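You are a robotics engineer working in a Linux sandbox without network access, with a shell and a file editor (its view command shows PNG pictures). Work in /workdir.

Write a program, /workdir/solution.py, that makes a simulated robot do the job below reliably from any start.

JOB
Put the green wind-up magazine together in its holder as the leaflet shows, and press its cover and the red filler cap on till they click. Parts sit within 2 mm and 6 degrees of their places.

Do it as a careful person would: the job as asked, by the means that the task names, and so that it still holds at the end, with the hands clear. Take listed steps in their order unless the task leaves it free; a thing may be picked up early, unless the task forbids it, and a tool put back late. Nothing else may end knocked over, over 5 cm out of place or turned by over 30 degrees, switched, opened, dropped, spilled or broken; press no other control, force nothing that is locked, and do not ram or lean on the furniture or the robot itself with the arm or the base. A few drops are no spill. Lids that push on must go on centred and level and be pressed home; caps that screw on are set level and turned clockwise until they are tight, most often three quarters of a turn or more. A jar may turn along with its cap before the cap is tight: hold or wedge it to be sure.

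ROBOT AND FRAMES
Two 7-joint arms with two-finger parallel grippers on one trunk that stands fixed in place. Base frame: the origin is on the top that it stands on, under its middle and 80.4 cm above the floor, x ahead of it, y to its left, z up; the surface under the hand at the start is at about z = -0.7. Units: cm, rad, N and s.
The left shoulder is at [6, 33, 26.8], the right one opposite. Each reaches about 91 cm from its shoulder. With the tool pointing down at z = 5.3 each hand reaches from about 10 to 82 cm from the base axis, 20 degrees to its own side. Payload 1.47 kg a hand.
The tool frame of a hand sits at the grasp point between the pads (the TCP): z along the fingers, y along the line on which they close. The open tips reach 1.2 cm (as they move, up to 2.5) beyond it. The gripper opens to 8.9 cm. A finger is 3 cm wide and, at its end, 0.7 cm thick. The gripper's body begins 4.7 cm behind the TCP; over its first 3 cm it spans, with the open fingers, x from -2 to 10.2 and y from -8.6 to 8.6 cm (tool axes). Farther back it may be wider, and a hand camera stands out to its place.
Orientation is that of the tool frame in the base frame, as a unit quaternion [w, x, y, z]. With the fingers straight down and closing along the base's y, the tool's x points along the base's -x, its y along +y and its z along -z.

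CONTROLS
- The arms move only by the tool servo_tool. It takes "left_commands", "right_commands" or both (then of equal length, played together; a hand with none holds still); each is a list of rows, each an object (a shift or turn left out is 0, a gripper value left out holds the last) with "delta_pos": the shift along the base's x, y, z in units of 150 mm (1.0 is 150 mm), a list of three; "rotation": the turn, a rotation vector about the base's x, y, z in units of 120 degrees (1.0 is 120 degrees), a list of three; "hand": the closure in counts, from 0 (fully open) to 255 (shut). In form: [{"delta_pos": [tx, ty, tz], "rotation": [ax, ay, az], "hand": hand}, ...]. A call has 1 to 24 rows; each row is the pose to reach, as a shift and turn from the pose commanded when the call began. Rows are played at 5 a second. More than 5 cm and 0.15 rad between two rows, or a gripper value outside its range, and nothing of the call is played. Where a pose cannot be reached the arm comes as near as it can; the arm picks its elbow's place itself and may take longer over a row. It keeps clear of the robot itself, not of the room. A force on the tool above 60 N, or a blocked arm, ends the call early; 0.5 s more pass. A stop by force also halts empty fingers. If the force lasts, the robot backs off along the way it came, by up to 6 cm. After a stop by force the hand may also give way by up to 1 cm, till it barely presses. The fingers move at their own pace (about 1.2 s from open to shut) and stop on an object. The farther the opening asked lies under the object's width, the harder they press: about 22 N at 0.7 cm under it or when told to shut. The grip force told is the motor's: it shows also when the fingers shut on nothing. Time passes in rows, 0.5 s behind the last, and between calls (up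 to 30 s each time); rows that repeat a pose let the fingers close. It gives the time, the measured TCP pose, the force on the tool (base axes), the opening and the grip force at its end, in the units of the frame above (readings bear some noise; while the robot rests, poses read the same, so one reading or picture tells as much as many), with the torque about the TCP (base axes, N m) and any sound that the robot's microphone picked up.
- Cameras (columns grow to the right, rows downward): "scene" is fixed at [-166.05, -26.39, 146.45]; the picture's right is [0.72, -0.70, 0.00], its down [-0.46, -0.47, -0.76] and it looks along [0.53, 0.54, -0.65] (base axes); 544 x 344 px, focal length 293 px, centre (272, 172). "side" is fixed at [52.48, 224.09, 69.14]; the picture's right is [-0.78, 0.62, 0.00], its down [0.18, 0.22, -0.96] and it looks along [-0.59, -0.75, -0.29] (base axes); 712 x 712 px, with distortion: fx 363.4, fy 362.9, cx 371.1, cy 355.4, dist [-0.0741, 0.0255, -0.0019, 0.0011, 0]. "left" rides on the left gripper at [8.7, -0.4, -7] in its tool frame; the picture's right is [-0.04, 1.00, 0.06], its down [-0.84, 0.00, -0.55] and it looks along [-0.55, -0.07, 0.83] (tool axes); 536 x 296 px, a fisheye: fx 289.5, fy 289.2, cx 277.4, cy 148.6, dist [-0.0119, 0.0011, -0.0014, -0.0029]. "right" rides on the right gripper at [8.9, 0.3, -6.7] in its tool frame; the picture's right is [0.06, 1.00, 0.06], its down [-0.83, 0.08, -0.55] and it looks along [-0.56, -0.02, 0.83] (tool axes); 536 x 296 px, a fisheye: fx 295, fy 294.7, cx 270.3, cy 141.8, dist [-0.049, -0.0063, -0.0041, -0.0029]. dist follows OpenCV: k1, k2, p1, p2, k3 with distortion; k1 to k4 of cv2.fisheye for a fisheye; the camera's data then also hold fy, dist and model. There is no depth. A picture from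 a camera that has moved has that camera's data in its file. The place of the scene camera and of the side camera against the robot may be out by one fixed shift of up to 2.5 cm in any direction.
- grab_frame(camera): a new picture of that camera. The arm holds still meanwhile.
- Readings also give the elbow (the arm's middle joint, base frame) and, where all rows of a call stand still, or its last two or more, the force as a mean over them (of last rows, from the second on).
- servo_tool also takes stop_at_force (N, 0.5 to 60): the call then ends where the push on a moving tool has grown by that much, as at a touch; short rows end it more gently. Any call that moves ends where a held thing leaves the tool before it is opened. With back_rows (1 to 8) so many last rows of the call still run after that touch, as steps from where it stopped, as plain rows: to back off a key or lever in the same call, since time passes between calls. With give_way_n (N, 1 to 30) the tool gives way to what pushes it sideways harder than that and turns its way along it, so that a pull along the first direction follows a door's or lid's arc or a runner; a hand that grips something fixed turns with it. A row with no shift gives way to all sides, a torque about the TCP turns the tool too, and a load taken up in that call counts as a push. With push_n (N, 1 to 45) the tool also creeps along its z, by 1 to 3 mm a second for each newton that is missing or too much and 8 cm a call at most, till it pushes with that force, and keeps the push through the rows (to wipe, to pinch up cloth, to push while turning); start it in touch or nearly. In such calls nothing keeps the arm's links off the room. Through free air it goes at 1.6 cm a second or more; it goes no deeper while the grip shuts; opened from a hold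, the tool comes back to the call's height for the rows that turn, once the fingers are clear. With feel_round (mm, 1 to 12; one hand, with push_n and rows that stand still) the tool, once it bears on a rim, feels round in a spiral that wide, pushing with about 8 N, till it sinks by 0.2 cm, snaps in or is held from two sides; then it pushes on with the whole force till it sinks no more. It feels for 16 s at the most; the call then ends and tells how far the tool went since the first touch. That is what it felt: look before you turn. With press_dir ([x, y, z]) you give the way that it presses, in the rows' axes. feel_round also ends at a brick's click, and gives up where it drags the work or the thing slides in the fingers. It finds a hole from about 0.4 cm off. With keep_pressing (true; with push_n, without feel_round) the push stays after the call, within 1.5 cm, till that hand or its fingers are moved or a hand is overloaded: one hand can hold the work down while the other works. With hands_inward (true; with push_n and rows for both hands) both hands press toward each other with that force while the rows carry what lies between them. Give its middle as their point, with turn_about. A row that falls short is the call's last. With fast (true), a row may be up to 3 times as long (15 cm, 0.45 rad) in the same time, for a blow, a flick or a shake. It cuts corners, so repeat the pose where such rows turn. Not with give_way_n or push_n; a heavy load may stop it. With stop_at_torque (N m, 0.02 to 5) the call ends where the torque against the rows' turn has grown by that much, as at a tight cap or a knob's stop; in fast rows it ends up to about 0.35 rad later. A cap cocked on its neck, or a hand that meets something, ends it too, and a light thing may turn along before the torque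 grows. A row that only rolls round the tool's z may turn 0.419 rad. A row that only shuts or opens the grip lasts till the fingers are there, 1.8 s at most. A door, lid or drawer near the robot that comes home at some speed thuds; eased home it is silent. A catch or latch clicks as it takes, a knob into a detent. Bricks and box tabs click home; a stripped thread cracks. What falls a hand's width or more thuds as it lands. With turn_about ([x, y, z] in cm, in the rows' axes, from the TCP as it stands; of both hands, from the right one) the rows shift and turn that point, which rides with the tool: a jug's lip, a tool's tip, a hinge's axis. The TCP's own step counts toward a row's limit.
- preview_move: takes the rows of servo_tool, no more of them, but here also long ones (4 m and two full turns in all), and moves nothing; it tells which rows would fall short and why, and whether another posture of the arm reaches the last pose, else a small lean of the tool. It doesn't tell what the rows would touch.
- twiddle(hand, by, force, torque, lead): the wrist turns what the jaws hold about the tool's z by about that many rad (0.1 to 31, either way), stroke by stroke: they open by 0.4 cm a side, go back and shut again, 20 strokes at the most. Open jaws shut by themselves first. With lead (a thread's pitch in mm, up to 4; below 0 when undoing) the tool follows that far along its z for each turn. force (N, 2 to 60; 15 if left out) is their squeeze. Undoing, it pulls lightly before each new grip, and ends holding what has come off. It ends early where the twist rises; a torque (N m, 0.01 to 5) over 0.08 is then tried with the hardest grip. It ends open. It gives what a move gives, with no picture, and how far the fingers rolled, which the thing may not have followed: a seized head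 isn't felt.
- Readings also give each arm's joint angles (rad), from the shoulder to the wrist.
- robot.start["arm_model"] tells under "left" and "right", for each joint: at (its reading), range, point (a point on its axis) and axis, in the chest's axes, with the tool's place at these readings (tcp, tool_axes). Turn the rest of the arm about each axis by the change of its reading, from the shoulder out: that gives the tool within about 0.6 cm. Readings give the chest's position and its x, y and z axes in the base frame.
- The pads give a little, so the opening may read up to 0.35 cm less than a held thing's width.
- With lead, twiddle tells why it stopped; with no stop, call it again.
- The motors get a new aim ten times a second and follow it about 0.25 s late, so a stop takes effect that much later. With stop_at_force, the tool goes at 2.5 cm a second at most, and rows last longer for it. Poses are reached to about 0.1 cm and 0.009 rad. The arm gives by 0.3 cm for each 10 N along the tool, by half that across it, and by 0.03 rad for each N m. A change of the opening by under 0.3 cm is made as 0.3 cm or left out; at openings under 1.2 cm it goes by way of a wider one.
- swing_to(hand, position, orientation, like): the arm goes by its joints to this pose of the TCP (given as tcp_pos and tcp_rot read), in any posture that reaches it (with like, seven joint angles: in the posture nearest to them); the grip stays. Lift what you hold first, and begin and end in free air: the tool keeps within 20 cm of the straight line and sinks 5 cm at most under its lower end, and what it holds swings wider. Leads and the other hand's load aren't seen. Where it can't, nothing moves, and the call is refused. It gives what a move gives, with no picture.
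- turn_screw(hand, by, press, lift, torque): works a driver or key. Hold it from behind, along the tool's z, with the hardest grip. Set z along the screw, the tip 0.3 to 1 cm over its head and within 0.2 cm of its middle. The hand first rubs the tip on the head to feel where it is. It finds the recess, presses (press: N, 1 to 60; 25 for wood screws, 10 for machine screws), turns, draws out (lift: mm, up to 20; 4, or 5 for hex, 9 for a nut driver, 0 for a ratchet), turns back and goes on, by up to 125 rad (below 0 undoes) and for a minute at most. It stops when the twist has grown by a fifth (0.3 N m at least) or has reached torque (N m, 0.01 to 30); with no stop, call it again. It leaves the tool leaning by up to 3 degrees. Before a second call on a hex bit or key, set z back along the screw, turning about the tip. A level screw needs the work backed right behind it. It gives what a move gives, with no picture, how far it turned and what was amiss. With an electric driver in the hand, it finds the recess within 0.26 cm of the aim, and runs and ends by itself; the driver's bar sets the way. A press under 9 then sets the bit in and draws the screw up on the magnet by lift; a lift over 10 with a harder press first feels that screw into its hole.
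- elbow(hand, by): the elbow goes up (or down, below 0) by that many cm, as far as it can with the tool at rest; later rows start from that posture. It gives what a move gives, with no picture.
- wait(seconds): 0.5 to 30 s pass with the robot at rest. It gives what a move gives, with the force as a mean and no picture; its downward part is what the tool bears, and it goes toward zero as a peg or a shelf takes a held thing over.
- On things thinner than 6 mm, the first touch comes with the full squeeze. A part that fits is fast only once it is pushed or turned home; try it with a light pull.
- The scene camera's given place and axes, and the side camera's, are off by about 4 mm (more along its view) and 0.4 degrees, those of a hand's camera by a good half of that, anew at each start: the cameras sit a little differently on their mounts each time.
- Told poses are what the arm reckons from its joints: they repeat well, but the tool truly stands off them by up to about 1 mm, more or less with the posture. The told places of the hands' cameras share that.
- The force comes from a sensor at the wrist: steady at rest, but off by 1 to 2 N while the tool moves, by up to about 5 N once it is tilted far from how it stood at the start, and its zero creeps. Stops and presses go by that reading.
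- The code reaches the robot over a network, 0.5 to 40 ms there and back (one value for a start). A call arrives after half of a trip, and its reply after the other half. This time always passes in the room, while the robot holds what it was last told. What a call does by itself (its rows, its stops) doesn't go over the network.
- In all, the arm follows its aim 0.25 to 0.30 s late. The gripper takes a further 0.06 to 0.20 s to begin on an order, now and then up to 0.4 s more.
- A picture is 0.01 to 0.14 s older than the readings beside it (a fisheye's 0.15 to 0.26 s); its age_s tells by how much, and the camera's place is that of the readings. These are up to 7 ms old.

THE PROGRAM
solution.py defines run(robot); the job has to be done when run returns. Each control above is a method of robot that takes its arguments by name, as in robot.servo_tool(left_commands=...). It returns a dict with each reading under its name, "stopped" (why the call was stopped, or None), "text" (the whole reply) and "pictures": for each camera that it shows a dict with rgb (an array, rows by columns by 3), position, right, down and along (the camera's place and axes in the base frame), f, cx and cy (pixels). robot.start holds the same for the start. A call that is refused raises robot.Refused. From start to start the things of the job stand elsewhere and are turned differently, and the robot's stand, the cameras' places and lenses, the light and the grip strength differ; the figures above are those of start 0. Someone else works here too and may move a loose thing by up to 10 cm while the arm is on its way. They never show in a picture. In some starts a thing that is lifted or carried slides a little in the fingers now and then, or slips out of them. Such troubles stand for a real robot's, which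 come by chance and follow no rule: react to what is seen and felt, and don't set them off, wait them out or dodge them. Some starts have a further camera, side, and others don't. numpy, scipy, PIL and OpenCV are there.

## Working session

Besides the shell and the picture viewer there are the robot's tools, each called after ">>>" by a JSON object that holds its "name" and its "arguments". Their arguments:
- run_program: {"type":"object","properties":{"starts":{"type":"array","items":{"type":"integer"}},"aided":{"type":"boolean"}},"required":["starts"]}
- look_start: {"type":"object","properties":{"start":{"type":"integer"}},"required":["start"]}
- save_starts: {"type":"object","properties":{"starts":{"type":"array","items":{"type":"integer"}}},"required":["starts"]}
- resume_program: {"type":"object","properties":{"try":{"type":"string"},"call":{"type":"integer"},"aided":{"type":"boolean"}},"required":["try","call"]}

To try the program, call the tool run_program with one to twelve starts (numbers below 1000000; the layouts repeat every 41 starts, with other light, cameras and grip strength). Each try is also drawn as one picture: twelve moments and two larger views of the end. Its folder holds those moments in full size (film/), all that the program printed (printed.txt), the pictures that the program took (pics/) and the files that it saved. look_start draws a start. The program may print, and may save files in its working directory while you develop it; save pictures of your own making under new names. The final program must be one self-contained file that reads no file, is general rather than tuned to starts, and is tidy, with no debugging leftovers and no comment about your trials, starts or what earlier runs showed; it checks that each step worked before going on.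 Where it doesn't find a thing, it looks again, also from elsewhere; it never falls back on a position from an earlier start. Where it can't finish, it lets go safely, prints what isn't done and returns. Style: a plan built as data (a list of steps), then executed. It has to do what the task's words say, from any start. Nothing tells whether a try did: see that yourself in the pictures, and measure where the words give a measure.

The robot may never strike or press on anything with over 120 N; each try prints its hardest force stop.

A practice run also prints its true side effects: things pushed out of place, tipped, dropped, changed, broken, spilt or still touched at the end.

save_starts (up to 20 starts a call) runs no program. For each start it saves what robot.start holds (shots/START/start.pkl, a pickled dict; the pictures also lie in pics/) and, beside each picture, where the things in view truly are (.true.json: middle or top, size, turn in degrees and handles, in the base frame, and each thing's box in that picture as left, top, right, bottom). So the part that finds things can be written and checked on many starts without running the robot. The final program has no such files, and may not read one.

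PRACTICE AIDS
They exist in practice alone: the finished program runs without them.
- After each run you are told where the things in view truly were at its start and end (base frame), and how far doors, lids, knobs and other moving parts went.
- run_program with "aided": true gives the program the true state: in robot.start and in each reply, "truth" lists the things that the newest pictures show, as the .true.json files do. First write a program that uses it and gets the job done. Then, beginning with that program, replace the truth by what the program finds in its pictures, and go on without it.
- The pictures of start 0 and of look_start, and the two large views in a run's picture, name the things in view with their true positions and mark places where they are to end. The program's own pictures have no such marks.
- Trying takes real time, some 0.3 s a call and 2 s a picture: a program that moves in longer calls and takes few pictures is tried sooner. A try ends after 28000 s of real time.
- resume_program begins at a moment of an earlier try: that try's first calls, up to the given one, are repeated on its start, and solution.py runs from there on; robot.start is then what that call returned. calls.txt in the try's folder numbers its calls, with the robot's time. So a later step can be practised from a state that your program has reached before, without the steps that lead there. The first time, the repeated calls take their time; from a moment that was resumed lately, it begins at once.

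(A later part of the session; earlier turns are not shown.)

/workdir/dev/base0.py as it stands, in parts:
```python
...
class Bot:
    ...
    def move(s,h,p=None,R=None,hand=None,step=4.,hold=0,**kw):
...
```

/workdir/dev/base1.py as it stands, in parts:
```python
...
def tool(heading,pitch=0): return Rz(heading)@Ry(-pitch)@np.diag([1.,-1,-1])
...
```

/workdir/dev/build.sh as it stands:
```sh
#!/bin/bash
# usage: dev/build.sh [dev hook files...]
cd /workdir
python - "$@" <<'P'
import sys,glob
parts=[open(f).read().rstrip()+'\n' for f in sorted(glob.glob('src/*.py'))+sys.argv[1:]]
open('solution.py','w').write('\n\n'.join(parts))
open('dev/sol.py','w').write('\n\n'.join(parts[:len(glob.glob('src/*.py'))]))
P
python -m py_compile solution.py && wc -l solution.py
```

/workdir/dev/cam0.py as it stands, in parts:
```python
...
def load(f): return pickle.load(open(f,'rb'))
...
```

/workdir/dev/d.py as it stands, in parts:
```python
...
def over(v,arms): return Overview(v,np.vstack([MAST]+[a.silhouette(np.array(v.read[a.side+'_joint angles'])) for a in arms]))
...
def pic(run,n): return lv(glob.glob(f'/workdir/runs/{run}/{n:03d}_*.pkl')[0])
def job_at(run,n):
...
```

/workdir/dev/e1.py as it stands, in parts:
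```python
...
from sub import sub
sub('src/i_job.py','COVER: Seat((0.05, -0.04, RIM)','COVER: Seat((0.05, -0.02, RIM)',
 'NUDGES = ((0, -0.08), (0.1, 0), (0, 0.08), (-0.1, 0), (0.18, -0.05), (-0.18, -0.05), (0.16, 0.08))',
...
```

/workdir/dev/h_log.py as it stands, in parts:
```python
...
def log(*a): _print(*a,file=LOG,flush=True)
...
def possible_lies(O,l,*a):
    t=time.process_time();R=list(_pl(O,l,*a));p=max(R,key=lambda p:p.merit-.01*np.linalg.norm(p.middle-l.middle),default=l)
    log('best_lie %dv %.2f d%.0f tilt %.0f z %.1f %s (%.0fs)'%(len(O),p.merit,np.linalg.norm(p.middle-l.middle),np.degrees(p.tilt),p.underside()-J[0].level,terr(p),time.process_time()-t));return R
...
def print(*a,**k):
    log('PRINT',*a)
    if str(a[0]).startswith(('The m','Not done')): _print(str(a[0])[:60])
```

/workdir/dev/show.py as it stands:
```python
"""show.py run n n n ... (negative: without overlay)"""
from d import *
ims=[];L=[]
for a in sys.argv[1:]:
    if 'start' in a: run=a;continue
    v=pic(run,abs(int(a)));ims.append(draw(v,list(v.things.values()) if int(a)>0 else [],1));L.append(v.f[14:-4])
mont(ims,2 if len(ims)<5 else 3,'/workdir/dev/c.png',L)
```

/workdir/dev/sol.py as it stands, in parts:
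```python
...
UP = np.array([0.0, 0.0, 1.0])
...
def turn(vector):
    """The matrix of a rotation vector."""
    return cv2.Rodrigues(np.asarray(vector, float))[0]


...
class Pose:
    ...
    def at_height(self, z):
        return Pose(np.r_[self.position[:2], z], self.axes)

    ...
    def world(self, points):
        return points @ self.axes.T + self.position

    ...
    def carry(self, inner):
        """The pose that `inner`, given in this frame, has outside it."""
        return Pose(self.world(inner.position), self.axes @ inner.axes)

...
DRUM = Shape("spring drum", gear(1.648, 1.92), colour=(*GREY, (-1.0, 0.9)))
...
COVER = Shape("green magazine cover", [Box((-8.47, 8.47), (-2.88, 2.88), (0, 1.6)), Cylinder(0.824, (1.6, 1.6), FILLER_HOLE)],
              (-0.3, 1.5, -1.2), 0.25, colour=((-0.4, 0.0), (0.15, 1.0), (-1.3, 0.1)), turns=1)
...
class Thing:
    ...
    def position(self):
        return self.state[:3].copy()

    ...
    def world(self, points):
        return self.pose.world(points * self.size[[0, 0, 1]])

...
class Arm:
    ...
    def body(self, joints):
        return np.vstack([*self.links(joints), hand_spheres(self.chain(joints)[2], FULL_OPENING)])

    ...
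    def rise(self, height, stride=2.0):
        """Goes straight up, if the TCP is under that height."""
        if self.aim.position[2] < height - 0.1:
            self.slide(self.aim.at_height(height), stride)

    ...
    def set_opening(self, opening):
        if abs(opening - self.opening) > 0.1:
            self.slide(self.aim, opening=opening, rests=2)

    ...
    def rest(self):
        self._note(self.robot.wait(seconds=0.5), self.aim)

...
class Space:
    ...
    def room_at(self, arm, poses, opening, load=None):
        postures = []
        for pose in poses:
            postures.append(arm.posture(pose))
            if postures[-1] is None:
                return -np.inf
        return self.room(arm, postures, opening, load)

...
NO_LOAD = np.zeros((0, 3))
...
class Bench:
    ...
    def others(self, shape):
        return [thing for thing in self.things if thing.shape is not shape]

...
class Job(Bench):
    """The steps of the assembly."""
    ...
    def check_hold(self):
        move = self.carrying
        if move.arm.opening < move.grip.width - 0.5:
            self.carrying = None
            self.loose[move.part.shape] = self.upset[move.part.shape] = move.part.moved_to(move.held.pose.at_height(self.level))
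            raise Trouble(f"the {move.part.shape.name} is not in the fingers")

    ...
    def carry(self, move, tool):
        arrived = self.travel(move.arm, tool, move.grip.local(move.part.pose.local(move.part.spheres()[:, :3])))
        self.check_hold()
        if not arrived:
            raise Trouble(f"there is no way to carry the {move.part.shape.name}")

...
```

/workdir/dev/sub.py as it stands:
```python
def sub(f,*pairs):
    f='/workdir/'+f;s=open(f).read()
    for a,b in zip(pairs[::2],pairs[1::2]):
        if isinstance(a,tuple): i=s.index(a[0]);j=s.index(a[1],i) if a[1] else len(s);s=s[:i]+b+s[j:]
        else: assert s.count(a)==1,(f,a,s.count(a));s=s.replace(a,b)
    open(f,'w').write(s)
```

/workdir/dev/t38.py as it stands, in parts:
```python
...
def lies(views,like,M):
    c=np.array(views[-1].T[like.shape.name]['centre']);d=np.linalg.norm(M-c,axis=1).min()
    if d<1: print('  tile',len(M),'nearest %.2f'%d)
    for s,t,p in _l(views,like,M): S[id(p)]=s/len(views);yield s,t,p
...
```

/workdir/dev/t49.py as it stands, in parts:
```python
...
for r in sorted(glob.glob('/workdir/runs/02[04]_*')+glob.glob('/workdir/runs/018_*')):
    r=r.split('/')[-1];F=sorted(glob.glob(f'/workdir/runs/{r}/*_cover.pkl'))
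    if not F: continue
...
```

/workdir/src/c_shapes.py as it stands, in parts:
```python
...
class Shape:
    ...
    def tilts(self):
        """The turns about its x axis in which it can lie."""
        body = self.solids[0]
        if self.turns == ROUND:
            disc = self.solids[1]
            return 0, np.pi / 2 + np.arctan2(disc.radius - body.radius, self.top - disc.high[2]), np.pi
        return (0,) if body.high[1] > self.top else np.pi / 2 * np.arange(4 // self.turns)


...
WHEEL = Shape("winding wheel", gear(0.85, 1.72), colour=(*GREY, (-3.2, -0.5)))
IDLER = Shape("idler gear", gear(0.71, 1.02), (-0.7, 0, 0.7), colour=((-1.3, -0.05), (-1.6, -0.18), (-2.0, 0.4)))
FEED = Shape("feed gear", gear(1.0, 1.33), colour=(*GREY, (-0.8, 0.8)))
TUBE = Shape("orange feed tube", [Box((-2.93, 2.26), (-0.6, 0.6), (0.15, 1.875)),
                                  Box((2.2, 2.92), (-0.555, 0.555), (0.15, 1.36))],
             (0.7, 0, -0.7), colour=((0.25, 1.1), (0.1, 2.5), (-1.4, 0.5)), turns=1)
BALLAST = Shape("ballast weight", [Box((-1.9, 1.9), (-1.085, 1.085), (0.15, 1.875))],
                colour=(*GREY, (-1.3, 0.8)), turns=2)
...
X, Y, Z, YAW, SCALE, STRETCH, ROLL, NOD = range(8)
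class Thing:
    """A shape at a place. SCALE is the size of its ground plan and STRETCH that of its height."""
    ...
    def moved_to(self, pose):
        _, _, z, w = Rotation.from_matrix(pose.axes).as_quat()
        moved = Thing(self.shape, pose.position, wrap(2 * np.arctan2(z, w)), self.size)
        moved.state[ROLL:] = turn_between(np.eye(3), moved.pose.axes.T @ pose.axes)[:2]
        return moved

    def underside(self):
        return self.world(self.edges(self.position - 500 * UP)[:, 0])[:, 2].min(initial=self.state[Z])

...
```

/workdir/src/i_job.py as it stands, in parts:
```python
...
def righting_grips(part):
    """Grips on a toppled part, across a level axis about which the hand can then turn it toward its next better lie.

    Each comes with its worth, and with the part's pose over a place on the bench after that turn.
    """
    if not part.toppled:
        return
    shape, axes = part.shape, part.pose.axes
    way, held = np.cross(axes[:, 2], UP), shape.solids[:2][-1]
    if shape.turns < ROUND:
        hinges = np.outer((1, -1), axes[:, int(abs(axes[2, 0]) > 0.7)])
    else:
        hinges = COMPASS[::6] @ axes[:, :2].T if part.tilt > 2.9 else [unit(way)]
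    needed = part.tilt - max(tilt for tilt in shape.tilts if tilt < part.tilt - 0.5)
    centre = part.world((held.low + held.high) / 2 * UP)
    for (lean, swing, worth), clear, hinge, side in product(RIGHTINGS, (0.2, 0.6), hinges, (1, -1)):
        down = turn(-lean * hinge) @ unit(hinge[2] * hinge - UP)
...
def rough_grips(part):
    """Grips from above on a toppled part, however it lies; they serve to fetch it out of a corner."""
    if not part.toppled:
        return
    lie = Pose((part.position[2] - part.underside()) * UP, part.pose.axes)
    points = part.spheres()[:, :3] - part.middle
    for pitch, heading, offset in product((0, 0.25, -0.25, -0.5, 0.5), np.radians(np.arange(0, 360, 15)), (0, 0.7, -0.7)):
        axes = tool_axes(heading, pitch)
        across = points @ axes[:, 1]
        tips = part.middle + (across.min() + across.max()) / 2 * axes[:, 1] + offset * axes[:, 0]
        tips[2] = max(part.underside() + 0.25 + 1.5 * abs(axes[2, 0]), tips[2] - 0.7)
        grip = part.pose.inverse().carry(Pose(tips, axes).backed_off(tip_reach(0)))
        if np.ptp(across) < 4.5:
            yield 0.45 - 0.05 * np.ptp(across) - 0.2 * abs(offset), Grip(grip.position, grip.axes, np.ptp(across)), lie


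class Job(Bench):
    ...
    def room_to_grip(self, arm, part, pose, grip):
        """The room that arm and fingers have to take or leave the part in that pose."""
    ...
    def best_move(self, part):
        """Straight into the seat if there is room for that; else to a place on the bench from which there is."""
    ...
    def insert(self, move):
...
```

```bash
cd /workdir/dev; python -c "
import pickle,numpy as np
for t in('base','new','new2'):
    R=pickle.load(open(f'lie_{t}.p','rb'));print(t,len(R),'ok',sum(r[4]>max(r[5],.3) for r in R),'mean good %.3f false %.3f t %.0f'%tuple(np.mean([r[k] for r in R]) for k in(4,5,8)))
for r in R:
    if r[4]<max(r[5],.3)+.03: print('%d %s %s tilt %d: good %.2f false %.2f best tilt %.0f d %.1f %.0fs'%r)
"
```

```text
base 178 ok 158 mean good 0.526 false 0.349 t 14
new 178 ok 167 mean good 0.553 false 0.353 t 19
new2 178 ok 173 mean good 0.572 false 0.352 t 20
13 022_182 feed tilt 180: good 0.64 false 0.62 best tilt 180 d 0.0 32s
123 025_290 ballast tilt 0: good 0.00 false 0.27 best tilt 0 d 10.8 4s
126 025_290 ballast tilt 150: good 0.61 false 0.63 best tilt 29 d 0.1 16s
148 027_319 winding tilt 0: good 0.00 false 0.19 best tilt 0 d 16.5 4s
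149 027_319 magazine tilt 0: good 0.00 false 0.13 best tilt 0 d 17.0 9s
153 030_1008 ballast tilt 0: good 0.00 false 0.27 best tilt 3 d 15.5 2s
175 044_1047 winding tilt 0: good 0.61 false 0.60 best tilt 0 d 0.2 6s
```

```bash
cd /workdir; cat > dev/h_drop2.py <<'E'
RNG=[None];DROPPED=set()
_line_up=Job.line_up
def line_up(s,move):
    sh,arm=move.part.shape,move.arm
    if RNG[0] is None: RNG[0]=np.random.default_rng(int(abs(s.holder.state[:3].sum())*1e4))
    R=RNG[0]
    if sh in DROPPED or sh not in(DRUM,COVER): return _line_up(s,move)
    DROPPED.add(sh);tool=s.holder.pose.carry(move.goal).at_height(s.carry_level).carry(move.grip)
    for k in range(60):
        off=np.array([R.uniform(-4,4),R.choice([-1,1])*R.uniform(3,7.5),0]) if sh is COVER else np.array([R.uniform(-7,0),R.uniform(-1.5,1.5),0])
        pose=Pose(np.r_[s.holder.world(off)[:2],tool.position[2]],tool.axes)
        if s.space.room_at(arm,[pose],arm.opening,NO_LOAD)>1.5: break
    else: return _line_up(s,move)
    s.carry(move,pose);log('DROP',sh.name,off);arm.set_opening(move.grip.width+1.2);arm.rest();arm.rise(arm.aim.position[2]+2);arm.set_opening(0);s.check_hold()
Job.line_up=line_up
E
dev/build.sh dev/h_log.py dev/h_drop2.py; cat dev/rep.py | head -30; cat dev/dr
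```

```text
2159 solution.py
"""rep.py 016 : compact summary of the logs of a run"""
import sys,glob,re,collections
for f in sorted(glob.glob(f'/workdir/runs/{sys.argv[1]}_*/log.txt'),key=lambda f:int(f.split('start')[1].split('/')[0])%41):
    L=open(f).read().splitlines();s=int(f.split('start')[1].split('/')[0]);out=[];step=''
    for l in L:
        if l.startswith('====='): step=l.replace(' gear','').split()[-2][:6]
        if l.startswith('PRINT'): out.append(re.sub(r'\b(the|green magazine|orange feed|red filler|spring|winding|weight|gear) ?','',l.split(': ',1)[-1] if 'Trying' in l else l[6:60]))
        if 'left the tool' in l: out.append('SLIP')
        if l.startswith('allow_for'): out.append('slide'+l.split()[1])
        if l.startswith('lower insert') and float(l.split()[2])>.2: out.append('%s+%s'%(step,l.split()[2]))
        if l.startswith('RESULT true'):
            e=[float(x) for x in l.split()[2].split(',')]
            if (e[0]**2+e[1]**2)**.5>.17 or 'TILT' in l: out.append(step+l[11:])
        if 'Traceback' in l: out.append('CRASH '+L[-2])
    c=collections.Counter(out)
    print(f'{s}(L{s%41})',L[-1][4:] if L[-1].startswith('END') else '?','relays',sum('seat=False' in l for l in L),'ref',sum('REFUSED' in l for l in L),'|',' '.join(k+('x%d'%n if n>1 else '') for k,n in c.items()))
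#!/bin/bash
# drop digest
grep -E "^(=====|DROP|best_lie|best_move|PRINT|GAVE|RESULT)" /workdir/runs/$1/log.txt | sed -n "/===== ${2:-seat the spring}/,/===== ${3:-zzz}/p" | sed -E 's/ \([0-9.]+s\)//; s/PRINT Trying to [^:]*:/!/; s/best_move .* (left|right) seat=(.)[a-z]* room/mv \1 \2/; s/find_part .*\[/fp [/; s/best_lie/bl/; s/===== (seat|lay|set) the/\n==/; s/true //; s/ pitch / p/; s/(spring drum|winding wheel|idler gear|feed gear|orange feed tube|ballast weight|green magazine cover|red filler cap) (is|was|did|does)/\2/' | tr '\n' '|' | sed 's/|==/\n==/g' | cut -c1-${4:-900}; echo
```

>>> {"name": "run_program", "arguments": {"starts": [1043,1046,1047,1012,1024,1040], "aided": true}}

```text
start 1043: the program ran to its end; ended at 974 s after 579 calls; force stops 0; side effects: none; picture: runs/045_start1043/film.png
truly, at the start (base frame, cm): winding wheel middle [33.0, -13.9, 0.0], turned -159.0 degrees; spring drum middle [37.8, -15.2, 0.0], turned -45.0 degrees; idler gear middle [14.1, 7.4, 0.0], turned -80.0 degrees; feed gear middle [37.6, 4.0, 0.0], turned 112.0 degrees; orange feed tube middle [46.5, 14.2, 0.0], turned 54.0 degrees; ballast weight middle [39.1, 38.3, 0.0], turned -144.0 degrees; green magazine cover middle [11.6, -9.8, -0.1], turned -68.0 degrees; magazine leaflet middle [60.8, 9.7, 11.9], turned -85.0 degrees; brass thumb nut middle [31.3, -36.4, 4.1], turned -84.0 degrees; green magazine shell middle [27.1, 7.3, 0.9], turned -84.0 degrees; loader leaflet middle [67.4, -39.1, 11.9], turned -84.0 degrees; black crank middle [32.5, -43.9, 4.7], turned -84.0 degrees; grey loader cover middle [32.4, -42.7, 3.0], turned -84.0 degrees; blue loader body middle [32.4, -43.3, 2.5], turned -84.0 degrees; brass thumb nut middle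 [32.7, -49.1, 4.1], turned -84.0 degrees
truly, at the end (base frame, cm): feed gear middle [27.2, 6.0, 1.2], turned 118.0 degrees; orange feed tube middle [29.4, 1.8, 1.2], turned -84.0 degrees; ballast weight middle [26.8, 2.0, 1.2], turned 96.0 degrees; green magazine cover middle [27.1, 7.3, 1.7], turned -84.0 degrees; red filler cap middle [27.4, 2.3, 2.9], turned -135.0 degrees
The magazine is assembled.

start 1046: the program ran to its end; ended at 1124 s after 629 calls; force stops 0; side effects: none; picture: runs/045_start1046/film.png
truly, at the start (base frame, cm): winding wheel middle [21.2, 2.6, 0.3], turned 164.0 degrees; spring drum middle [17.0, 10.0, 0.3], turned -51.0 degrees; idler gear middle [47.0, 1.9, 0.3], turned 87.0 degrees; feed gear middle [50.6, 8.6, 0.3], turned -5.0 degrees; orange feed tube middle [35.8, 23.9, 0.3], turned -47.0 degrees; ballast weight middle [29.8, 23.1, 0.3], turned -89.0 degrees; green magazine cover middle [40.6, -3.4, 0.2], turned -93.0 degrees; red filler cap middle [44.4, 29.7, 0.2], turned 12.0 degrees; pen pot middle [36.8, -28.2, 4.6], turned -10.0 degrees; magazine leaflet middle [66.2, 2.6, 14.1], turned -93.0 degrees; green magazine shell middle [30.0, 2.0, 1.3], turned -93.0 degrees; brass thumb nut middle [27.2, -47.0, 4.7], turned -93.0 degrees
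truly, at the end (base frame, cm): orange feed tube middle [31.5, -4.2, 1.6], turned -93.0 degrees; ballast weight middle [28.8, -3.6, 1.6], turned -93.0 degrees; green magazine cover middle [30.0, 2.1, 2.2], turned -93.0 degrees; red filler cap middle [29.5, -3.3, 3.4], turned -36.0 degrees
The magazine is assembled.

start 1047: the program ran to its end; ended at 1554 s after 792 calls; force stops 0; side effects: none; picture: runs/045_start1047/film.png
truly, at the start (base frame, cm): winding wheel middle [12.8, 25.6, 0.4], turned -62.0 degrees; spring drum middle [15.9, 2.7, 0.4], turned 38.0 degrees; idler gear middle [28.0, -11.9, 0.4], turned -138.0 degrees; feed gear middle [28.5, -19.3, 0.4], turned -95.0 degrees; orange feed tube middle [30.6, 27.8, 0.4], turned -40.0 degrees; ballast weight middle [45.9, 7.5, 0.4], turned -61.0 degrees; green magazine cover middle [36.4, 7.9, 0.3], turned -96.0 degrees; red filler cap middle [17.4, -8.4, 0.3], turned -174.0 degrees; magazine leaflet middle [64.5, 1.8, 12.7], turned -87.0 degrees; green magazine shell middle [27.0, 3.0, 1.4], turned -86.0 degrees
truly, at the end (base frame, cm): winding wheel middle [26.6, 10.2, 1.6], turned 169.0 degrees; spring drum middle [26.8, 6.5, 1.6], turned -178.0 degrees; idler gear middle [25.9, 3.7, 1.6], turned -121.0 degrees; feed gear middle [27.1, 1.6, 1.6], turned -62.0 degrees; orange feed tube middle [29.2, -2.9, 1.6], turned -86.0 degrees; ballast weight middle [26.5, -2.7, 1.6], turned 94.0 degrees; green magazine cover middle [33.7, 0.1, 2.4], turned -92.0 degrees; red filler cap middle [17.4, -8.4, 0.3], turned -174.0 degrees
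Not done: lay the cover on; press the cover till it clicks;

start 1012: the program ran to its end; ended at 1641 s after 911 calls; force stops 0; side effects: none; picture: runs/045_start1012/film.png
truly, at the start (base frame, cm): winding wheel middle [15.7, 1.5, 0.5], turned 128.0 degrees; spring drum middle [20.7, 42.5, 0.5], turned -9.0 degrees; idler gear middle [12.1, 22.1, 0.5], turned -18.0 degrees; feed gear middle [31.9, 11.6, 0.5], turned 56.0 degrees; orange feed tube middle [26.2, -7.8, 0.5], turned -14.0 degrees; ballast weight middle [25.1, 36.3, 0.5], turned 89.0 degrees; green magazine cover middle [41.2, 7.1, 0.4], turned -90.0 degrees; red filler cap middle [19.9, 23.1, 0.3], turned 139.0 degrees; magazine leaflet middle [54.9, 13.8, 12.3], turned -87.0 degrees; green magazine shell middle [23.6, 9.7, 1.4], turned -86.0 degrees; brass thumb nut middle [26.1, -36.1, 4.6], turned -86.0 degrees
truly, at the end (base frame, cm): winding wheel middle [23.1, 16.5, 1.6], turned 140.0 degrees; feed gear middle [23.7, 8.4, 1.6], turned 60.0 degrees; orange feed tube middle [25.6, 4.1, 1.6], turned -86.0 degrees; ballast weight middle [23.1, 4.3, 1.6], turned 94.0 degrees; green magazine cover middle [23.6, 9.7, 2.2], turned -86.0 degrees; red filler cap middle [23.7, 4.7, 3.4], turned -165.0 degrees
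The magazine is assembled.

start 1024: the program ran to its end; ended at 1228 s after 702 calls; force stops 0; side effects: none; picture: runs/045_start1024/film.png
truly, at the start (base frame, cm): winding wheel middle [46.4, 12.7, 0.6], turned -153.0 degrees; spring drum middle [32.1, 20.0, 0.6], turned -13.0 degrees; idler gear middle [26.8, -18.2, 0.6], turned 95.0 degrees; feed gear middle [36.6, 3.1, 0.6], turned -81.0 degrees; orange feed tube middle [15.3, -12.1, 0.6], turned 59.0 degrees; ballast weight middle [16.6, 4.6, 0.6], turned -100.0 degrees; green magazine cover middle [22.6, 31.3, 0.4], turned 173.0 degrees; red filler cap middle [13.7, 16.6, 0.4], turned -115.0 degrees; yellow pellet bottle middle [44.2, -7.7, 6.9], turned 124.0 degrees; magazine leaflet middle [65.1, -0.4, 14.3], turned -88.0 degrees; green magazine shell middle [28.5, -0.6, 1.5], turned -87.0 degrees; pen pot middle [52.7, 38.1, 4.8], turned 59.0 degrees
truly, at the end (base frame, cm): winding wheel middle [28.0, 6.9, 1.7], turned -134.0 degrees; spring drum middle [28.2, 3.0, 1.7], turned 133.0 degrees; idler gear middle [27.2, 0.1, 1.7], turned -115.0 degrees; feed gear middle [28.5, -2.0, 1.7], turned -34.0 degrees; orange feed tube middle [30.6, -6.8, 1.7], turned -87.0 degrees; ballast weight middle [27.9, -6.4, 1.7], turned -87.0 degrees; green magazine cover middle [28.4, -0.6, 2.3], turned -87.0 degrees; red filler cap middle [28.5, -6.0, 3.5], turned 157.0 degrees
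The magazine is assembled.

start 1040: the program ran to its end; ended at 1246 s after 706 calls; force stops 0; side effects: none; picture: runs/045_start1040/film.png
truly, at the start (base frame, cm): winding wheel middle [33.1, 9.3, 0.0], turned -99.0 degrees; spring drum middle [34.1, 17.2, 0.0], turned 11.0 degrees; idler gear middle [10.6, -3.8, 0.0], turned -6.0 degrees; feed gear middle [30.6, 31.2, 0.0], turned -94.0 degrees; orange feed tube middle [4.4, 8.9, 0.0], turned -124.0 degrees; ballast weight middle [16.2, -5.1, 0.0], turned 116.0 degrees; green magazine cover middle [35.9, -5.5, -0.2], turned 63.0 degrees; red filler cap middle [22.2, -22.1, -0.2], turned -30.0 degrees; magazine leaflet middle [55.7, 8.2, 12.0], turned -95.0 degrees; pen pot middle [35.2, -33.7, 4.2], turned -60.0 degrees; green magazine shell middle [20.5, 8.5, 0.9], turned -95.0 degrees; yellow pellet bottle middle [20.0, 43.5, 6.2], turned -86.0 degrees
truly, at the end (base frame, cm): winding wheel middle [21.1, 16.1, 1.2], turned -80.0 degrees; spring drum middle [20.8, 12.2, 1.2], turned 9.0 degrees; feed gear middle [20.3, 7.1, 1.2], turned -101.0 degrees; orange feed tube middle [21.7, 2.0, 1.2], turned -95.0 degrees; ballast weight middle [18.9, 2.7, 1.2], turned 85.0 degrees; green magazine cover middle [20.4, 8.5, 1.8], turned -96.0 degrees; red filler cap middle [19.7, 3.0, 3.0], turned -35.0 degrees
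The magazine is assembled.
```

```bash
cd /workdir; python dev/rep.py 045 | cut -c1-420; dev/dr 045_start1047 "lay the cover" zzz 2200; dev/dr 045_start1012 "seat the spring" "seat the wind" 900; dev/dr 045_start1012 "lay the cover" "press" 900; ls runs/045_start1047/*cover.pkl | sed 's/.*\///;s/_cover.pkl//' | sed -n '1p;$p'
```

```text
1040(L15) calls 706 t 1245.8 cpu 238 MB 252 relays 4 ref 0 | drum is not in fingers.x3 SLIPx2 cover is not in fingers. The magazine is assembled.
1043(L18) calls 579 t 974.5 cpu 159 MB 252 relays 2 ref 0 | drum is not in fingers. idler 0.17,0.05,0.11 tube is not where it was seen. slide0.30 cover is not in fingers. The magazine is assembled.
1046(L21) calls 629 t 1124.2 cpu 259 MB 253 relays 3 ref 0 | drum is not in fingers. drum is not where it was seen. slide0.95 drum+0.75 feed is not where it was seen. SLIP tube is not in fingers. slide0.35 cover is not in fingers. The magazine is assembled.
1047(L22) calls 789 t 1554.5 cpu 779 MB 253 relays 6 ref 3 | drum is not in fingers. cover is not in fingers. cover was not found.x5 cover is not where it was seen.x4 Not done: lay cover on; press cover till it cl
1012(L28) calls 907 t 1640.9 cpu 291 MB 253 relays 9 ref 4 | drum is not in fingers. SLIPx3 wheel is not in fingers. idler is not in fingers. cover is not in fingers. re is no way to cap.x2 cap is not in fingers. slide0.30 The magazine is assembled.
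1024(L40) calls 700 t 1228.5 cpu 250 MB 253 relays 4 ref 2 | drum is not in fingers. SLIP idler is not in fingers. something lies where cover was to go. cover is not in fingers. The magazine is assembled.

== cover on #441|mv right T 2.8 p0.00 |DROP green magazine cover [3.376 3.697 0.   ]|! the is not in the fingers.|bl 5v 0.23 d3 tilt 52 z 1.2 1.64,-0.23,-1.16 yaw -1 TILT 90|! the was not found.|bl 5v 0.19 d1 tilt 9 z 0.1 1.44,-5.09,1.53 yaw 180 TILT 90|mv right F 0.6 p0.00 |! the is not where it was seen.|bl 5v 0.17 d1 tilt 5 z -0.5 1.87,-5.16,1.82 yaw 1 TILT 90|! the was not found.|bl 5v 0.24 d2 tilt 20 z -0.7 1.57,-0.91,1.85 yaw 179 TILT 90|mv left F 1.1 p0.25 |! the is not where it was seen.|bl 5v 0.09 d1 tilt 5 z 0.1 2.20,6.38,1.27 yaw 180 TILT 90|! the was not found.|bl 5v 0.22 d2 tilt 25 z 0.4 0.96,2.03,0.35 yaw -1 TILT 90|mv right F 0.4 p0.00 |! the is not where it was seen.|bl 5v 0.33 d4 tilt 60 z -1.4 1.34,-2.28,1.20 yaw -180 TILT 90|! the was not found.|bl 5v 0.24 d4 tilt 18 z 2.6 1.76,-2.31,-1.38 yaw 179 TILT 90|mv right F 0.5 p0.00 |! the is not where it was seen.|bl 5v 0.23 d1 tilt 33 z -1.5 1.79,-0.92,1.34 yaw -179 TILT 90|! the was not found.|PRINT Not done: lay the cover on; press the cover till it clicks; set the filler cap in; press the filler cap till it clicks.|


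== spring drum #138|mv left F 2.4 p0.68 |mv left T 3.3 p0.00 |DROP spring drum [-6.447 -0.833  0.   ]|! the is not in the fingers.|bl 5v 0.57 d2 tilt 32 z 1.1 0.03,0.07,-0.06 TILT 31|mv left F 3.7 p-0.29 |mv right T 2.5 p0.00 |RESULT 0.02,0.00,0.03|
== winding wheel #271|


== cover on #556|mv right T 0.4 p0.00 |DROP green magazine cover [-1.924  4.264  0.   ]|! the is not in the fingers.|bl 5v 0.62 d1 tilt 23 z 0.0 -0.04,0.03,-0.04 yaw -0 TILT 24|mv right F 2.2 p0.23 |mv right T 2.8 p0.00 |RESULT 0.07,-0.07,0.15 yaw -0
===== press the cover till it clicks #663|

076
160
```

```bash
cd /workdir/dev; OMP_NUM_THREADS=1 python show.py 045_start1047 -81 -82 -83 -84 -85 -86; cd ..; grep -n "drum is not where\|tube is not where\|feed gear is not where" -B12 runs/045_start104[36]/log.txt | grep -E "support|find_part|best_lie|best_move|PRINT" | sed 's/.*start//;s/log.txt//' | cut -c1-150
```

```text
1043/-402-support merit orange feed tube 0.71 true -0.03,-0.14,0.03 yaw -0 (0.0s)
1043/-403-support merit orange feed tube 0.73 true -0.01,-0.07,0.04 yaw -0 (0.0s)
1043/-404-support merit orange feed tube 0.68 true -0.04,-0.08,0.03 yaw 180 (0.0s)
1043/-405-support merit orange feed tube 0.60 true -0.02,0.00,0.03 yaw -180 (0.0s)
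1043/-406-best_move orange feed tube right seat=True room 3.1 pitch 0.00  (0.0s)
1043/-410-support sight_part orange feed tube 0.79 true -0.03,-0.10,0.04 yaw -0 (0.0s)
1043/-413-support sight_part orange feed tube 0.01 true -4.62,2.80,0.04 yaw -0 (0.0s)
1043/:414:PRINT Trying to seat the orange feed tube: the orange feed tube is not where it was seen.
1046/-205-support sight_part spring drum 0.20 true 0.30,0.00,0.52 TILT 15 (0.0s)
1046/-208-support sight_part spring drum -0.05 true 0.49,-0.00,0.52 TILT 15 (0.0s)
1046/:209:PRINT Trying to seat the spring drum: the spring drum is not where it was seen.
1046/-364-find_part red filler cap [0.70] true -0.01,0.11,0.01 (0.1s)
1046/-365-best_move feed gear right seat=False room 2.5 pitch -0.48  (6.4s)
1046/-372-support sight_part feed gear 0.48 true -0.02,-0.03,0.01 (0.0s)
1046/-375-support sight_part feed gear 0.01 true -2.02,7.67,0.01 (0.0s)
1046/:376:PRINT Trying to seat the feed gear: the feed gear is not where it was seen.
```

View /workdir/dev/c.png

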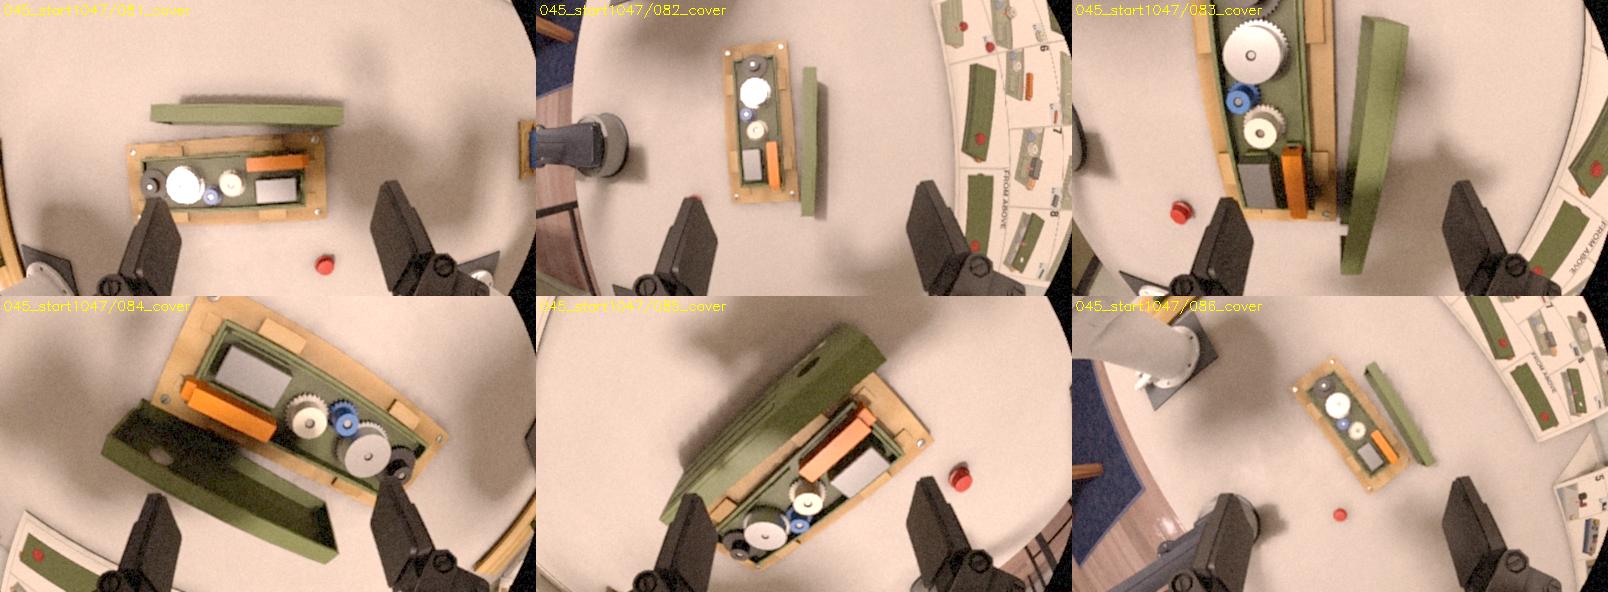

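```bash
cd /workdir; cat > dev/e5.py <<'E'
import sys;sys.path.insert(0,'dev')
from sub import sub
sub('src/c_shapes.py',
'return (0,) if body.high[1] > self.top else np.pi / 2 * np.arange(4 // self.turns)',
'return np.pi / 2 * (np.arange(-1, 2) if body.high[1] > self.top else np.arange(4 // self.turns))')
sub('src/i_job.py',
'''    if not part.toppled:
        return
    shape, axes = part.shape, part.pose.axes
''','''    if not part.toppled or part.shape is COVER:
        return
    shape, axes = part.shape, part.pose.axes
''',
'''    """Grips from above on a toppled part, however it lies; they serve to fetch it out of a corner."""
    if not part.toppled:
        return
    lie = Pose((part.position[2] - part.underside()) * UP, part.pose.axes)
''','''    """Grips from above on a toppled part, however it lies.

    They serve to fetch it out of a corner, or to set the cover down at a lean from which it settles on its open side.
    """
    if not part.toppled:
        return
    landed = part.moved_to(Pose(np.zeros(3), turn(np.r_[part.state[ROLL:], 0] * (0.65 if part.shape is COVER else 1))))
    lie = landed.pose.at_height(-landed.underside())
''',
'tips[2] = max(part.underside() + 0.25 + 1.5 * abs(axes[2, 0]), tips[2] - 0.7)',
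'tips[2] = max(part.underside() + 0.25 + 1.5 * abs(axes[2, 0]), tips[2] + max(-0.7, points[:, 2].max() - 2.4))')
E
python dev/e5.py; dev/build.sh dev/h_log.py dev/h_drop2.py; cd dev; cat > t84.py <<'E'
from d import *
run='045_start1047';j=job_at(run,76)
for s in(DRUM,WHEEL,IDLER,FEED,TUBE,BALLAST): j.fitted[s]=j.loose.pop(s)
V=[pic(run,k) for k in range(81,86)];O=[over(v,j.arms) for v in V];h=j.holder
last=Thing(COVER,np.array([31,0,j.level]),h.state[YAW],h.size);t=time.time()
R=sorted(possible_lies(O,last,h,j.others(COVER)),key=lambda p:-p.merit);print(time.time()-t,V[-1].T[COVER.name]['centre'])
for p in R[:6]: print('%.2f tilt %.0f'%(p.merit,np.degrees(p.tilt)),p.middle,p.pose.axes[:,2],p.pose.axes[:,0])
p=j.loose[COVER]=R[0];t=time.time()
m=j.best_move(p);T=p.pose.carry(m.grip);G=h.pose.carry(m.goal);print(m.arm.side,m.into_seat,T.position,T.axes[:,2],m.grip.width,j.room_to_grip(m.arm,p,p.pose,m.grip),time.time()-t)
print('goal',G.position,G.axes[:,2],G.carry(m.grip).axes[:,2],j.room_to_grip(m.arm,p,G,m.grip))
E
OMP_NUM_THREADS=1 python t84.py
```

```text
2163 solution.py
83.97825264930725 [33.7, 0.1, 2.4]
0.74 tilt 90 [33.7   0.14  2.46] [ 1.   -0.03  0.  ] [-0.03 -1.   -0.  ]
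0.74 tilt 90 [33.7   0.13  2.46] [ 1.   -0.03  0.  ] [ 0.03  1.   -0.  ]
0.74 tilt 90 [33.7   0.13  2.46] [ 1.   -0.03  0.  ] [ 0.03  1.   -0.  ]
0.71 tilt 90 [33.7   0.13  2.46] [-1.    0.03  0.  ] [0.03 1.   0.  ]
0.71 tilt 90 [33.7   0.13  2.46] [-1.    0.03  0.  ] [-0.03 -1.    0.  ]
0.71 tilt 90 [33.7   0.13  2.46] [-1.    0.03  0.  ] [-0.03 -1.    0.  ]
right False [33.7   0.14  5.44] [ 0. -0. -1.] 1.9693773469256886 3.8719801622542387 1.0494651794433594
goal [37.03  3.72  2.03] [0.85 0.06 0.52] [ 0.52  0.04 -0.85] 1.6673527849332037
```

```bash
cd /workdir; sed -i 's/R.uniform(3,7.5)/R.uniform(3.542,4.542)/' dev/h_drop2.py; dev/build.sh dev/h_log.py dev/h_drop2.py
```

```text
2163 solution.py
```

>>> {"name": "run_program", "arguments": {"starts": [1047,1041,1037,1030], "aided": true}}

```text
start 1047: the program ran to its end; ended at 1062 s after 602 calls; force stops 0; side effects: none; picture: runs/046_start1047/film.png
truly, at the start (base frame, cm): winding wheel middle [12.8, 25.6, 0.4], turned -62.0 degrees; spring drum middle [15.9, 2.7, 0.4], turned 38.0 degrees; idler gear middle [28.0, -11.9, 0.4], turned -138.0 degrees; feed gear middle [28.5, -19.3, 0.4], turned -95.0 degrees; orange feed tube middle [30.6, 27.8, 0.4], turned -40.0 degrees; ballast weight middle [45.9, 7.5, 0.4], turned -61.0 degrees; green magazine cover middle [36.4, 7.9, 0.3], turned -96.0 degrees; red filler cap middle [17.4, -8.4, 0.3], turned -174.0 degrees; magazine leaflet middle [64.5, 1.8, 12.7], turned -87.0 degrees; green magazine shell middle [27.0, 3.0, 1.4], turned -86.0 degrees
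truly, at the end (base frame, cm): winding wheel middle [26.6, 10.2, 1.6], turned 168.0 degrees; spring drum middle [26.8, 6.5, 1.6], turned -80.0 degrees; feed gear middle [27.1, 1.5, 1.6], turned -61.0 degrees; orange feed tube middle [29.2, -3.0, 1.6], turned -86.0 degrees; ballast weight middle [26.6, -2.7, 1.6], turned 94.0 degrees; green magazine cover middle [27.0, 2.9, 2.2], turned -86.0 degrees; red filler cap middle [27.2, -2.3, 3.5], turned 175.0 degrees
The magazine is assembled.

start 1041: the program ran to its end; ended at 1077 s after 621 calls; force stops 0; side effects: none; picture: runs/046_start1041/film.png
truly, at the start (base frame, cm): winding wheel middle [13.3, -10.2, 0.5], turned -170.0 degrees; spring drum middle [22.9, 26.8, 0.5], turned -141.0 degrees; idler gear middle [15.7, 15.8, 0.5], turned -127.0 degrees; feed gear middle [40.5, 8.5, 0.5], turned -39.0 degrees; orange feed tube middle [33.8, -1.8, 0.5], turned 167.0 degrees; ballast weight middle [32.8, 10.3, 0.5], turned -41.0 degrees; green magazine cover middle [32.8, 28.9, 0.4], turned 58.0 degrees; red filler cap middle [36.5, -12.1, 0.4], turned -94.0 degrees; magazine leaflet middle [57.9, 10.6, 12.8], turned -87.0 degrees; green magazine shell middle [25.9, 6.7, 1.4], turned -86.0 degrees; pen pot middle [39.1, -27.9, 4.5], turned 60.0 degrees; wooden roof middle [14.8, 50.4, 1.6], turned -5.0 degrees; brass thumb nut middle [28.5, -37.8, 4.4], turned -86.0 degrees
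truly, at the end (base frame, cm): winding wheel middle [25.4, 13.1, 1.6], turned -122.0 degrees; spring drum middle [25.6, 9.8, 1.6], turned -139.0 degrees; idler gear middle [24.7, 7.3, 1.6], turned -123.0 degrees; feed gear middle [25.9, 5.4, 1.6], turned -20.0 degrees; orange feed tube middle [27.8, 1.4, 1.6], turned -86.0 degrees; ballast weight middle [25.4, 1.7, 1.6], turned -87.0 degrees; green magazine cover middle [25.8, 6.7, 2.1], turned -86.0 degrees; red filler cap middle [26.0, 2.0, 3.2], turned -60.0 degrees
The magazine is assembled.

start 1037: the program ran to its end; ended at 982 s after 572 calls; force stops 0; side effects: none; picture: runs/046_start1037/film.png
truly, at the start (base frame, cm): winding wheel middle [38.2, 18.6, 0.5], turned 136.0 degrees; spring drum middle [39.6, 52.4, 0.5], turned -85.0 degrees; idler gear middle [14.8, 51.9, 0.5], turned -2.0 degrees; feed gear middle [46.3, 43.8, 0.5], turned -176.0 degrees; orange feed tube middle [24.5, 40.3, 0.5], turned 174.0 degrees; ballast weight middle [49.3, 53.2, 0.5], turned -168.0 degrees; green magazine cover middle [43.3, 6.0, 0.4], turned -73.0 degrees; red filler cap middle [31.1, 47.2, 0.4], turned 141.0 degrees; brass thumb nut middle [29.2, -13.4, 4.7], turned -95.0 degrees; pen pot middle [63.7, 6.2, 4.7], turned -118.0 degrees; black crank middle [28.9, -21.1, 5.4], turned -95.0 degrees; black clamp nut middle [10.1, 90.8, 0.7], turned -65.0 degrees; grey loader cover middle [29.0, -19.9, 3.5], turned -95.0 degrees; wooden roof middle [27.2, 76.2, 1.8], turned -25.0 degrees; blue loader body middle [29.0, -20.5, 3.1], turned -95.0 degrees; black clamp nut middle [6.9, 97.3, 0.7], turned -134.0 degrees
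truly, at the end (base frame, cm): spring drum middle [34.0, 37.3, 1.7], turned -169.0 degrees; orange feed tube middle [35.0, 27.9, 1.7], turned -95.0 degrees; ballast weight middle [32.5, 28.5, 1.7], turned 85.0 degrees; green magazine cover middle [33.7, 33.9, 2.3], turned -95.0 degrees; red filler cap middle [33.1, 28.8, 3.5], turned 106.0 degrees
The magazine is assembled.

start 1030: the program ran to its end; ended at 995 s after 574 calls; force stops 0; side effects: none; picture: runs/046_start1030/film.png
truly, at the start (base frame, cm): winding wheel middle [15.7, 14.1, 0.2], turned -59.0 degrees; spring drum middle [30.8, 36.4, 0.2], turned 67.0 degrees; idler gear middle [41.1, 17.6, 0.2], turned -144.0 degrees; feed gear middle [18.4, 1.7, 0.2], turned 179.0 degrees; orange feed tube middle [17.3, 7.9, 0.2], turned -34.0 degrees; ballast weight middle [43.7, 0.8, 0.2], turned -150.0 degrees; green magazine cover middle [37.3, -14.2, 0.1], turned 90.0 degrees; red filler cap middle [40.4, 25.1, 0.0], turned -22.0 degrees; pen pot middle [44.2, 37.1, 4.5], turned 38.0 degrees; magazine leaflet middle [65.0, 14.8, 13.4], turned -91.0 degrees; green magazine shell middle [28.1, 9.3, 1.2], turned -94.0 degrees; yellow pellet bottle middle [40.4, -42.4, 6.6], turned -122.0 degrees; wooden roof middle [19.8, 52.0, 1.5], turned 5.0 degrees
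truly, at the end (base frame, cm): winding wheel middle [28.6, 16.6, 1.4], turned -78.0 degrees; spring drum middle [28.4, 12.9, 1.4], turned 37.0 degrees; idler gear middle [27.0, 10.1, 1.4], turned -131.0 degrees; feed gear middle [28.1, 7.9, 1.4], turned 176.0 degrees; orange feed tube middle [29.5, 3.0, 1.4], turned -94.0 degrees; ballast weight middle [26.9, 3.7, 1.4], turned -93.0 degrees; green magazine cover middle [28.2, 9.3, 2.0], turned -94.0 degrees; red filler cap middle [27.6, 4.0, 3.3], turned -69.0 degrees
The magazine is assembled.
```

```bash
cd /workdir; python dev/rep.py 046 | cut -c1-300; for s in 1047 1041 1037 1030; do dev/dr 046_start$s "lay the cover" "press" 600 | head -2 | tail -1; done; dev/build.sh; rm -rf dev/src_047; cp -r src dev/src_047; grep -nE "log\(|TRUTH|truth|open\(|pickle" solution.py | head; awk 'length>135' solution.py | wc -l; md5sum solution.py
```

```text
1030(L5) calls 572 t 995.0 cpu 181 MB 257 relays 3 ref 2 | re is no way to carry drum. drum is not in fingers. cover is not in fingers. The magazine is assembled.
1037(L12) calls 572 t 981.9 cpu 157 MB 258 relays 4 ref 0 | drum is not in fingers. wheel+1.62 wheel -0.08,-0.20,-0.02 cover is not in fingers. The magazine is assembled.
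1041(L16) calls 621 t 1077.5 cpu 247 MB 253 relays 3 ref 0 | drum is not in fingers. slide0.25 cover is not in fingers. The magazine is assembled.
1047(L22) calls 601 t 1062.1 cpu 194 MB 242 relays 3 ref 1 | drum is not in fingers. cover is not in fingers. The magazine is assembled.
== cover on #441|mv right T 2.8 p0.00 |DROP green magazine cover [ 2.967 -4.19   0.   ]|! the is not in the fingers.|bl 5v 0.71 d1 tilt 33 z -0.0 -0.09,-0.04,-0.03 yaw -1 TILT 33|mv right F 1.7 p0.21 |mv right T 2.7 p0.00 |RESULT -0.03,-0.05,0.18 yaw 0
== cover on #461|mv right T 2.7 p0.00 |DROP green magazine cover [ 0.408 -4.449  0.   ]|! the is not in the fingers.|bl 5v 0.71 d1 tilt 23 z -0.0 -0.01,0.04,0.03 yaw 0 TILT 23|mv right F 2.1 p0.23 |mv right T 2.7 p0.00 |RESULT -0.07,0.01,-0.02 yaw 0
== cover on #420|mv left T 2.8 p0.00 |DROP green magazine cover [2.206 4.122 0.   ]|! the is not in the fingers.|bl 5v 0.71 d3 tilt 33 z -0.0 0.02,-0.06,-0.05 yaw 0 TILT 33|mv left F 1.7 p0.21 |mv left T 2.7 p0.00 |RESULT 0.01,0.02,-0.01 yaw -0
== cover on #422|mv right T 2.8 p0.00 |DROP green magazine cover [0.207 3.894 0.   ]|! the is not in the fingers.|bl 5v 0.67 d1 tilt 20 z -0.0 -0.10,-0.09,-0.03 yaw -0 TILT 20|mv right F 2.4 p0.23 |mv right T 1.9 p0.00 |RESULT -0.03,0.03,0.08 yaw -0
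2076 solution.py
405:            tint = ndimage.gaussian_filter1d(np.log(colours.clip(0) + 0.03) @ thing.shape.tint, 1.5, axis=1)
869:        colours = np.log(cv2.GaussianBlur(view.image, (0, 0), 1.2) + 0.1)
875:        colours = cv2.GaussianBlur(np.log(view.image + 0.03) @ OPPONENTS, (0, 0), 2.3)
887:        return np.log(sample(cv2.blur(self.view.image, (5, 5)), self.view.project(points)) + 0.03) @ OPPONENTS - self.colour
897:        return grid, seen, np.log(image + 0.03) @ OPPONENTS - self.colour, field, bare / (weight + 1e-3)
0
2f9f1e0e36bd19b2ce8b9354b771249d  solution.py
```

```bash
cd /workdir; sed 's/off=np.array(\[R.uniform(-4,4),R.choice(\[-1,1\])\*R.uniform(3.542,4.542),0\])/off=np.array([3.376,3.697,0])/; s/sh not in(DRUM,COVER)/sh is not COVER/; s/tool.position\[2\]\],tool.axes)/tool.position[2]+.8],tool.axes)/' dev/h_drop2.py > dev/h_drop3.py; diff dev/h_drop2.py dev/h_drop3.py | grep -c '^>'; dev/build.sh dev/h_log.py dev/h_drop3.py
```

```text
3
2163 solution.py
```

>>> {"name": "run_program", "arguments": {"starts": [1047,1037], "aided": true}}

```text
start 1047: the program ran to its end; ended at 911 s after 528 calls; force stops 0; side effects: none; picture: runs/047_start1047/film.png
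truly, at the start (base frame, cm): winding wheel middle [12.8, 25.6, 0.4], turned -62.0 degrees; spring drum middle [15.9, 2.7, 0.4], turned 38.0 degrees; idler gear middle [28.0, -11.9, 0.4], turned -138.0 degrees; feed gear middle [28.5, -19.3, 0.4], turned -95.0 degrees; orange feed tube middle [30.6, 27.8, 0.4], turned -40.0 degrees; ballast weight middle [45.9, 7.5, 0.4], turned -61.0 degrees; green magazine cover middle [36.4, 7.9, 0.3], turned -96.0 degrees; red filler cap middle [17.4, -8.4, 0.3], turned -174.0 degrees; magazine leaflet middle [64.5, 1.8, 12.7], turned -87.0 degrees; green magazine shell middle [27.0, 3.0, 1.4], turned -86.0 degrees
truly, at the end (base frame, cm): winding wheel middle [26.6, 10.2, 1.6], turned 168.0 degrees; spring drum middle [26.8, 6.5, 1.6], turned 26.0 degrees; feed gear middle [27.1, 1.6, 1.6], turned -62.0 degrees; orange feed tube middle [29.1, -2.9, 1.6], turned -86.0 degrees; ballast weight middle [26.5, -2.6, 1.6], turned 94.0 degrees; green magazine cover middle [27.0, 3.0, 2.2], turned -86.0 degrees; red filler cap middle [27.1, -2.3, 3.5], turned 175.0 degrees
The magazine is assembled.

start 1037: the program ran to its end; ended at 830 s after 486 calls; force stops 0; side effects: none; picture: runs/047_start1037/film.png
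truly, at the start (base frame, cm): winding wheel middle [38.2, 18.6, 0.5], turned 136.0 degrees; spring drum middle [39.6, 52.4, 0.5], turned -85.0 degrees; idler gear middle [14.8, 51.9, 0.5], turned -2.0 degrees; feed gear middle [46.3, 43.8, 0.5], turned -176.0 degrees; orange feed tube middle [24.5, 40.3, 0.5], turned 174.0 degrees; ballast weight middle [49.3, 53.2, 0.5], turned -168.0 degrees; green magazine cover middle [43.3, 6.0, 0.4], turned -73.0 degrees; red filler cap middle [31.1, 47.2, 0.4], turned 141.0 degrees; brass thumb nut middle [29.2, -13.4, 4.7], turned -95.0 degrees; pen pot middle [63.7, 6.2, 4.7], turned -118.0 degrees; black crank middle [28.9, -21.1, 5.4], turned -95.0 degrees; black clamp nut middle [10.1, 90.8, 0.7], turned -65.0 degrees; grey loader cover middle [29.0, -19.9, 3.5], turned -95.0 degrees; wooden roof middle [27.2, 76.2, 1.8], turned -25.0 degrees; blue loader body middle [29.0, -20.5, 3.1], turned -95.0 degrees; black clamp nut middle [6.9, 97.3, 0.7], turned -134.0 degrees
truly, at the end (base frame, cm): spring drum middle [34.0, 37.2, 1.7], turned -110.0 degrees; orange feed tube middle [34.9, 27.8, 1.7], turned -95.0 degrees; ballast weight middle [32.4, 28.4, 1.7], turned 85.0 degrees; green magazine cover middle [33.7, 33.8, 2.3], turned -95.0 degrees; red filler cap middle [33.1, 28.7, 3.5], turned 107.0 degrees
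The magazine is assembled.
```

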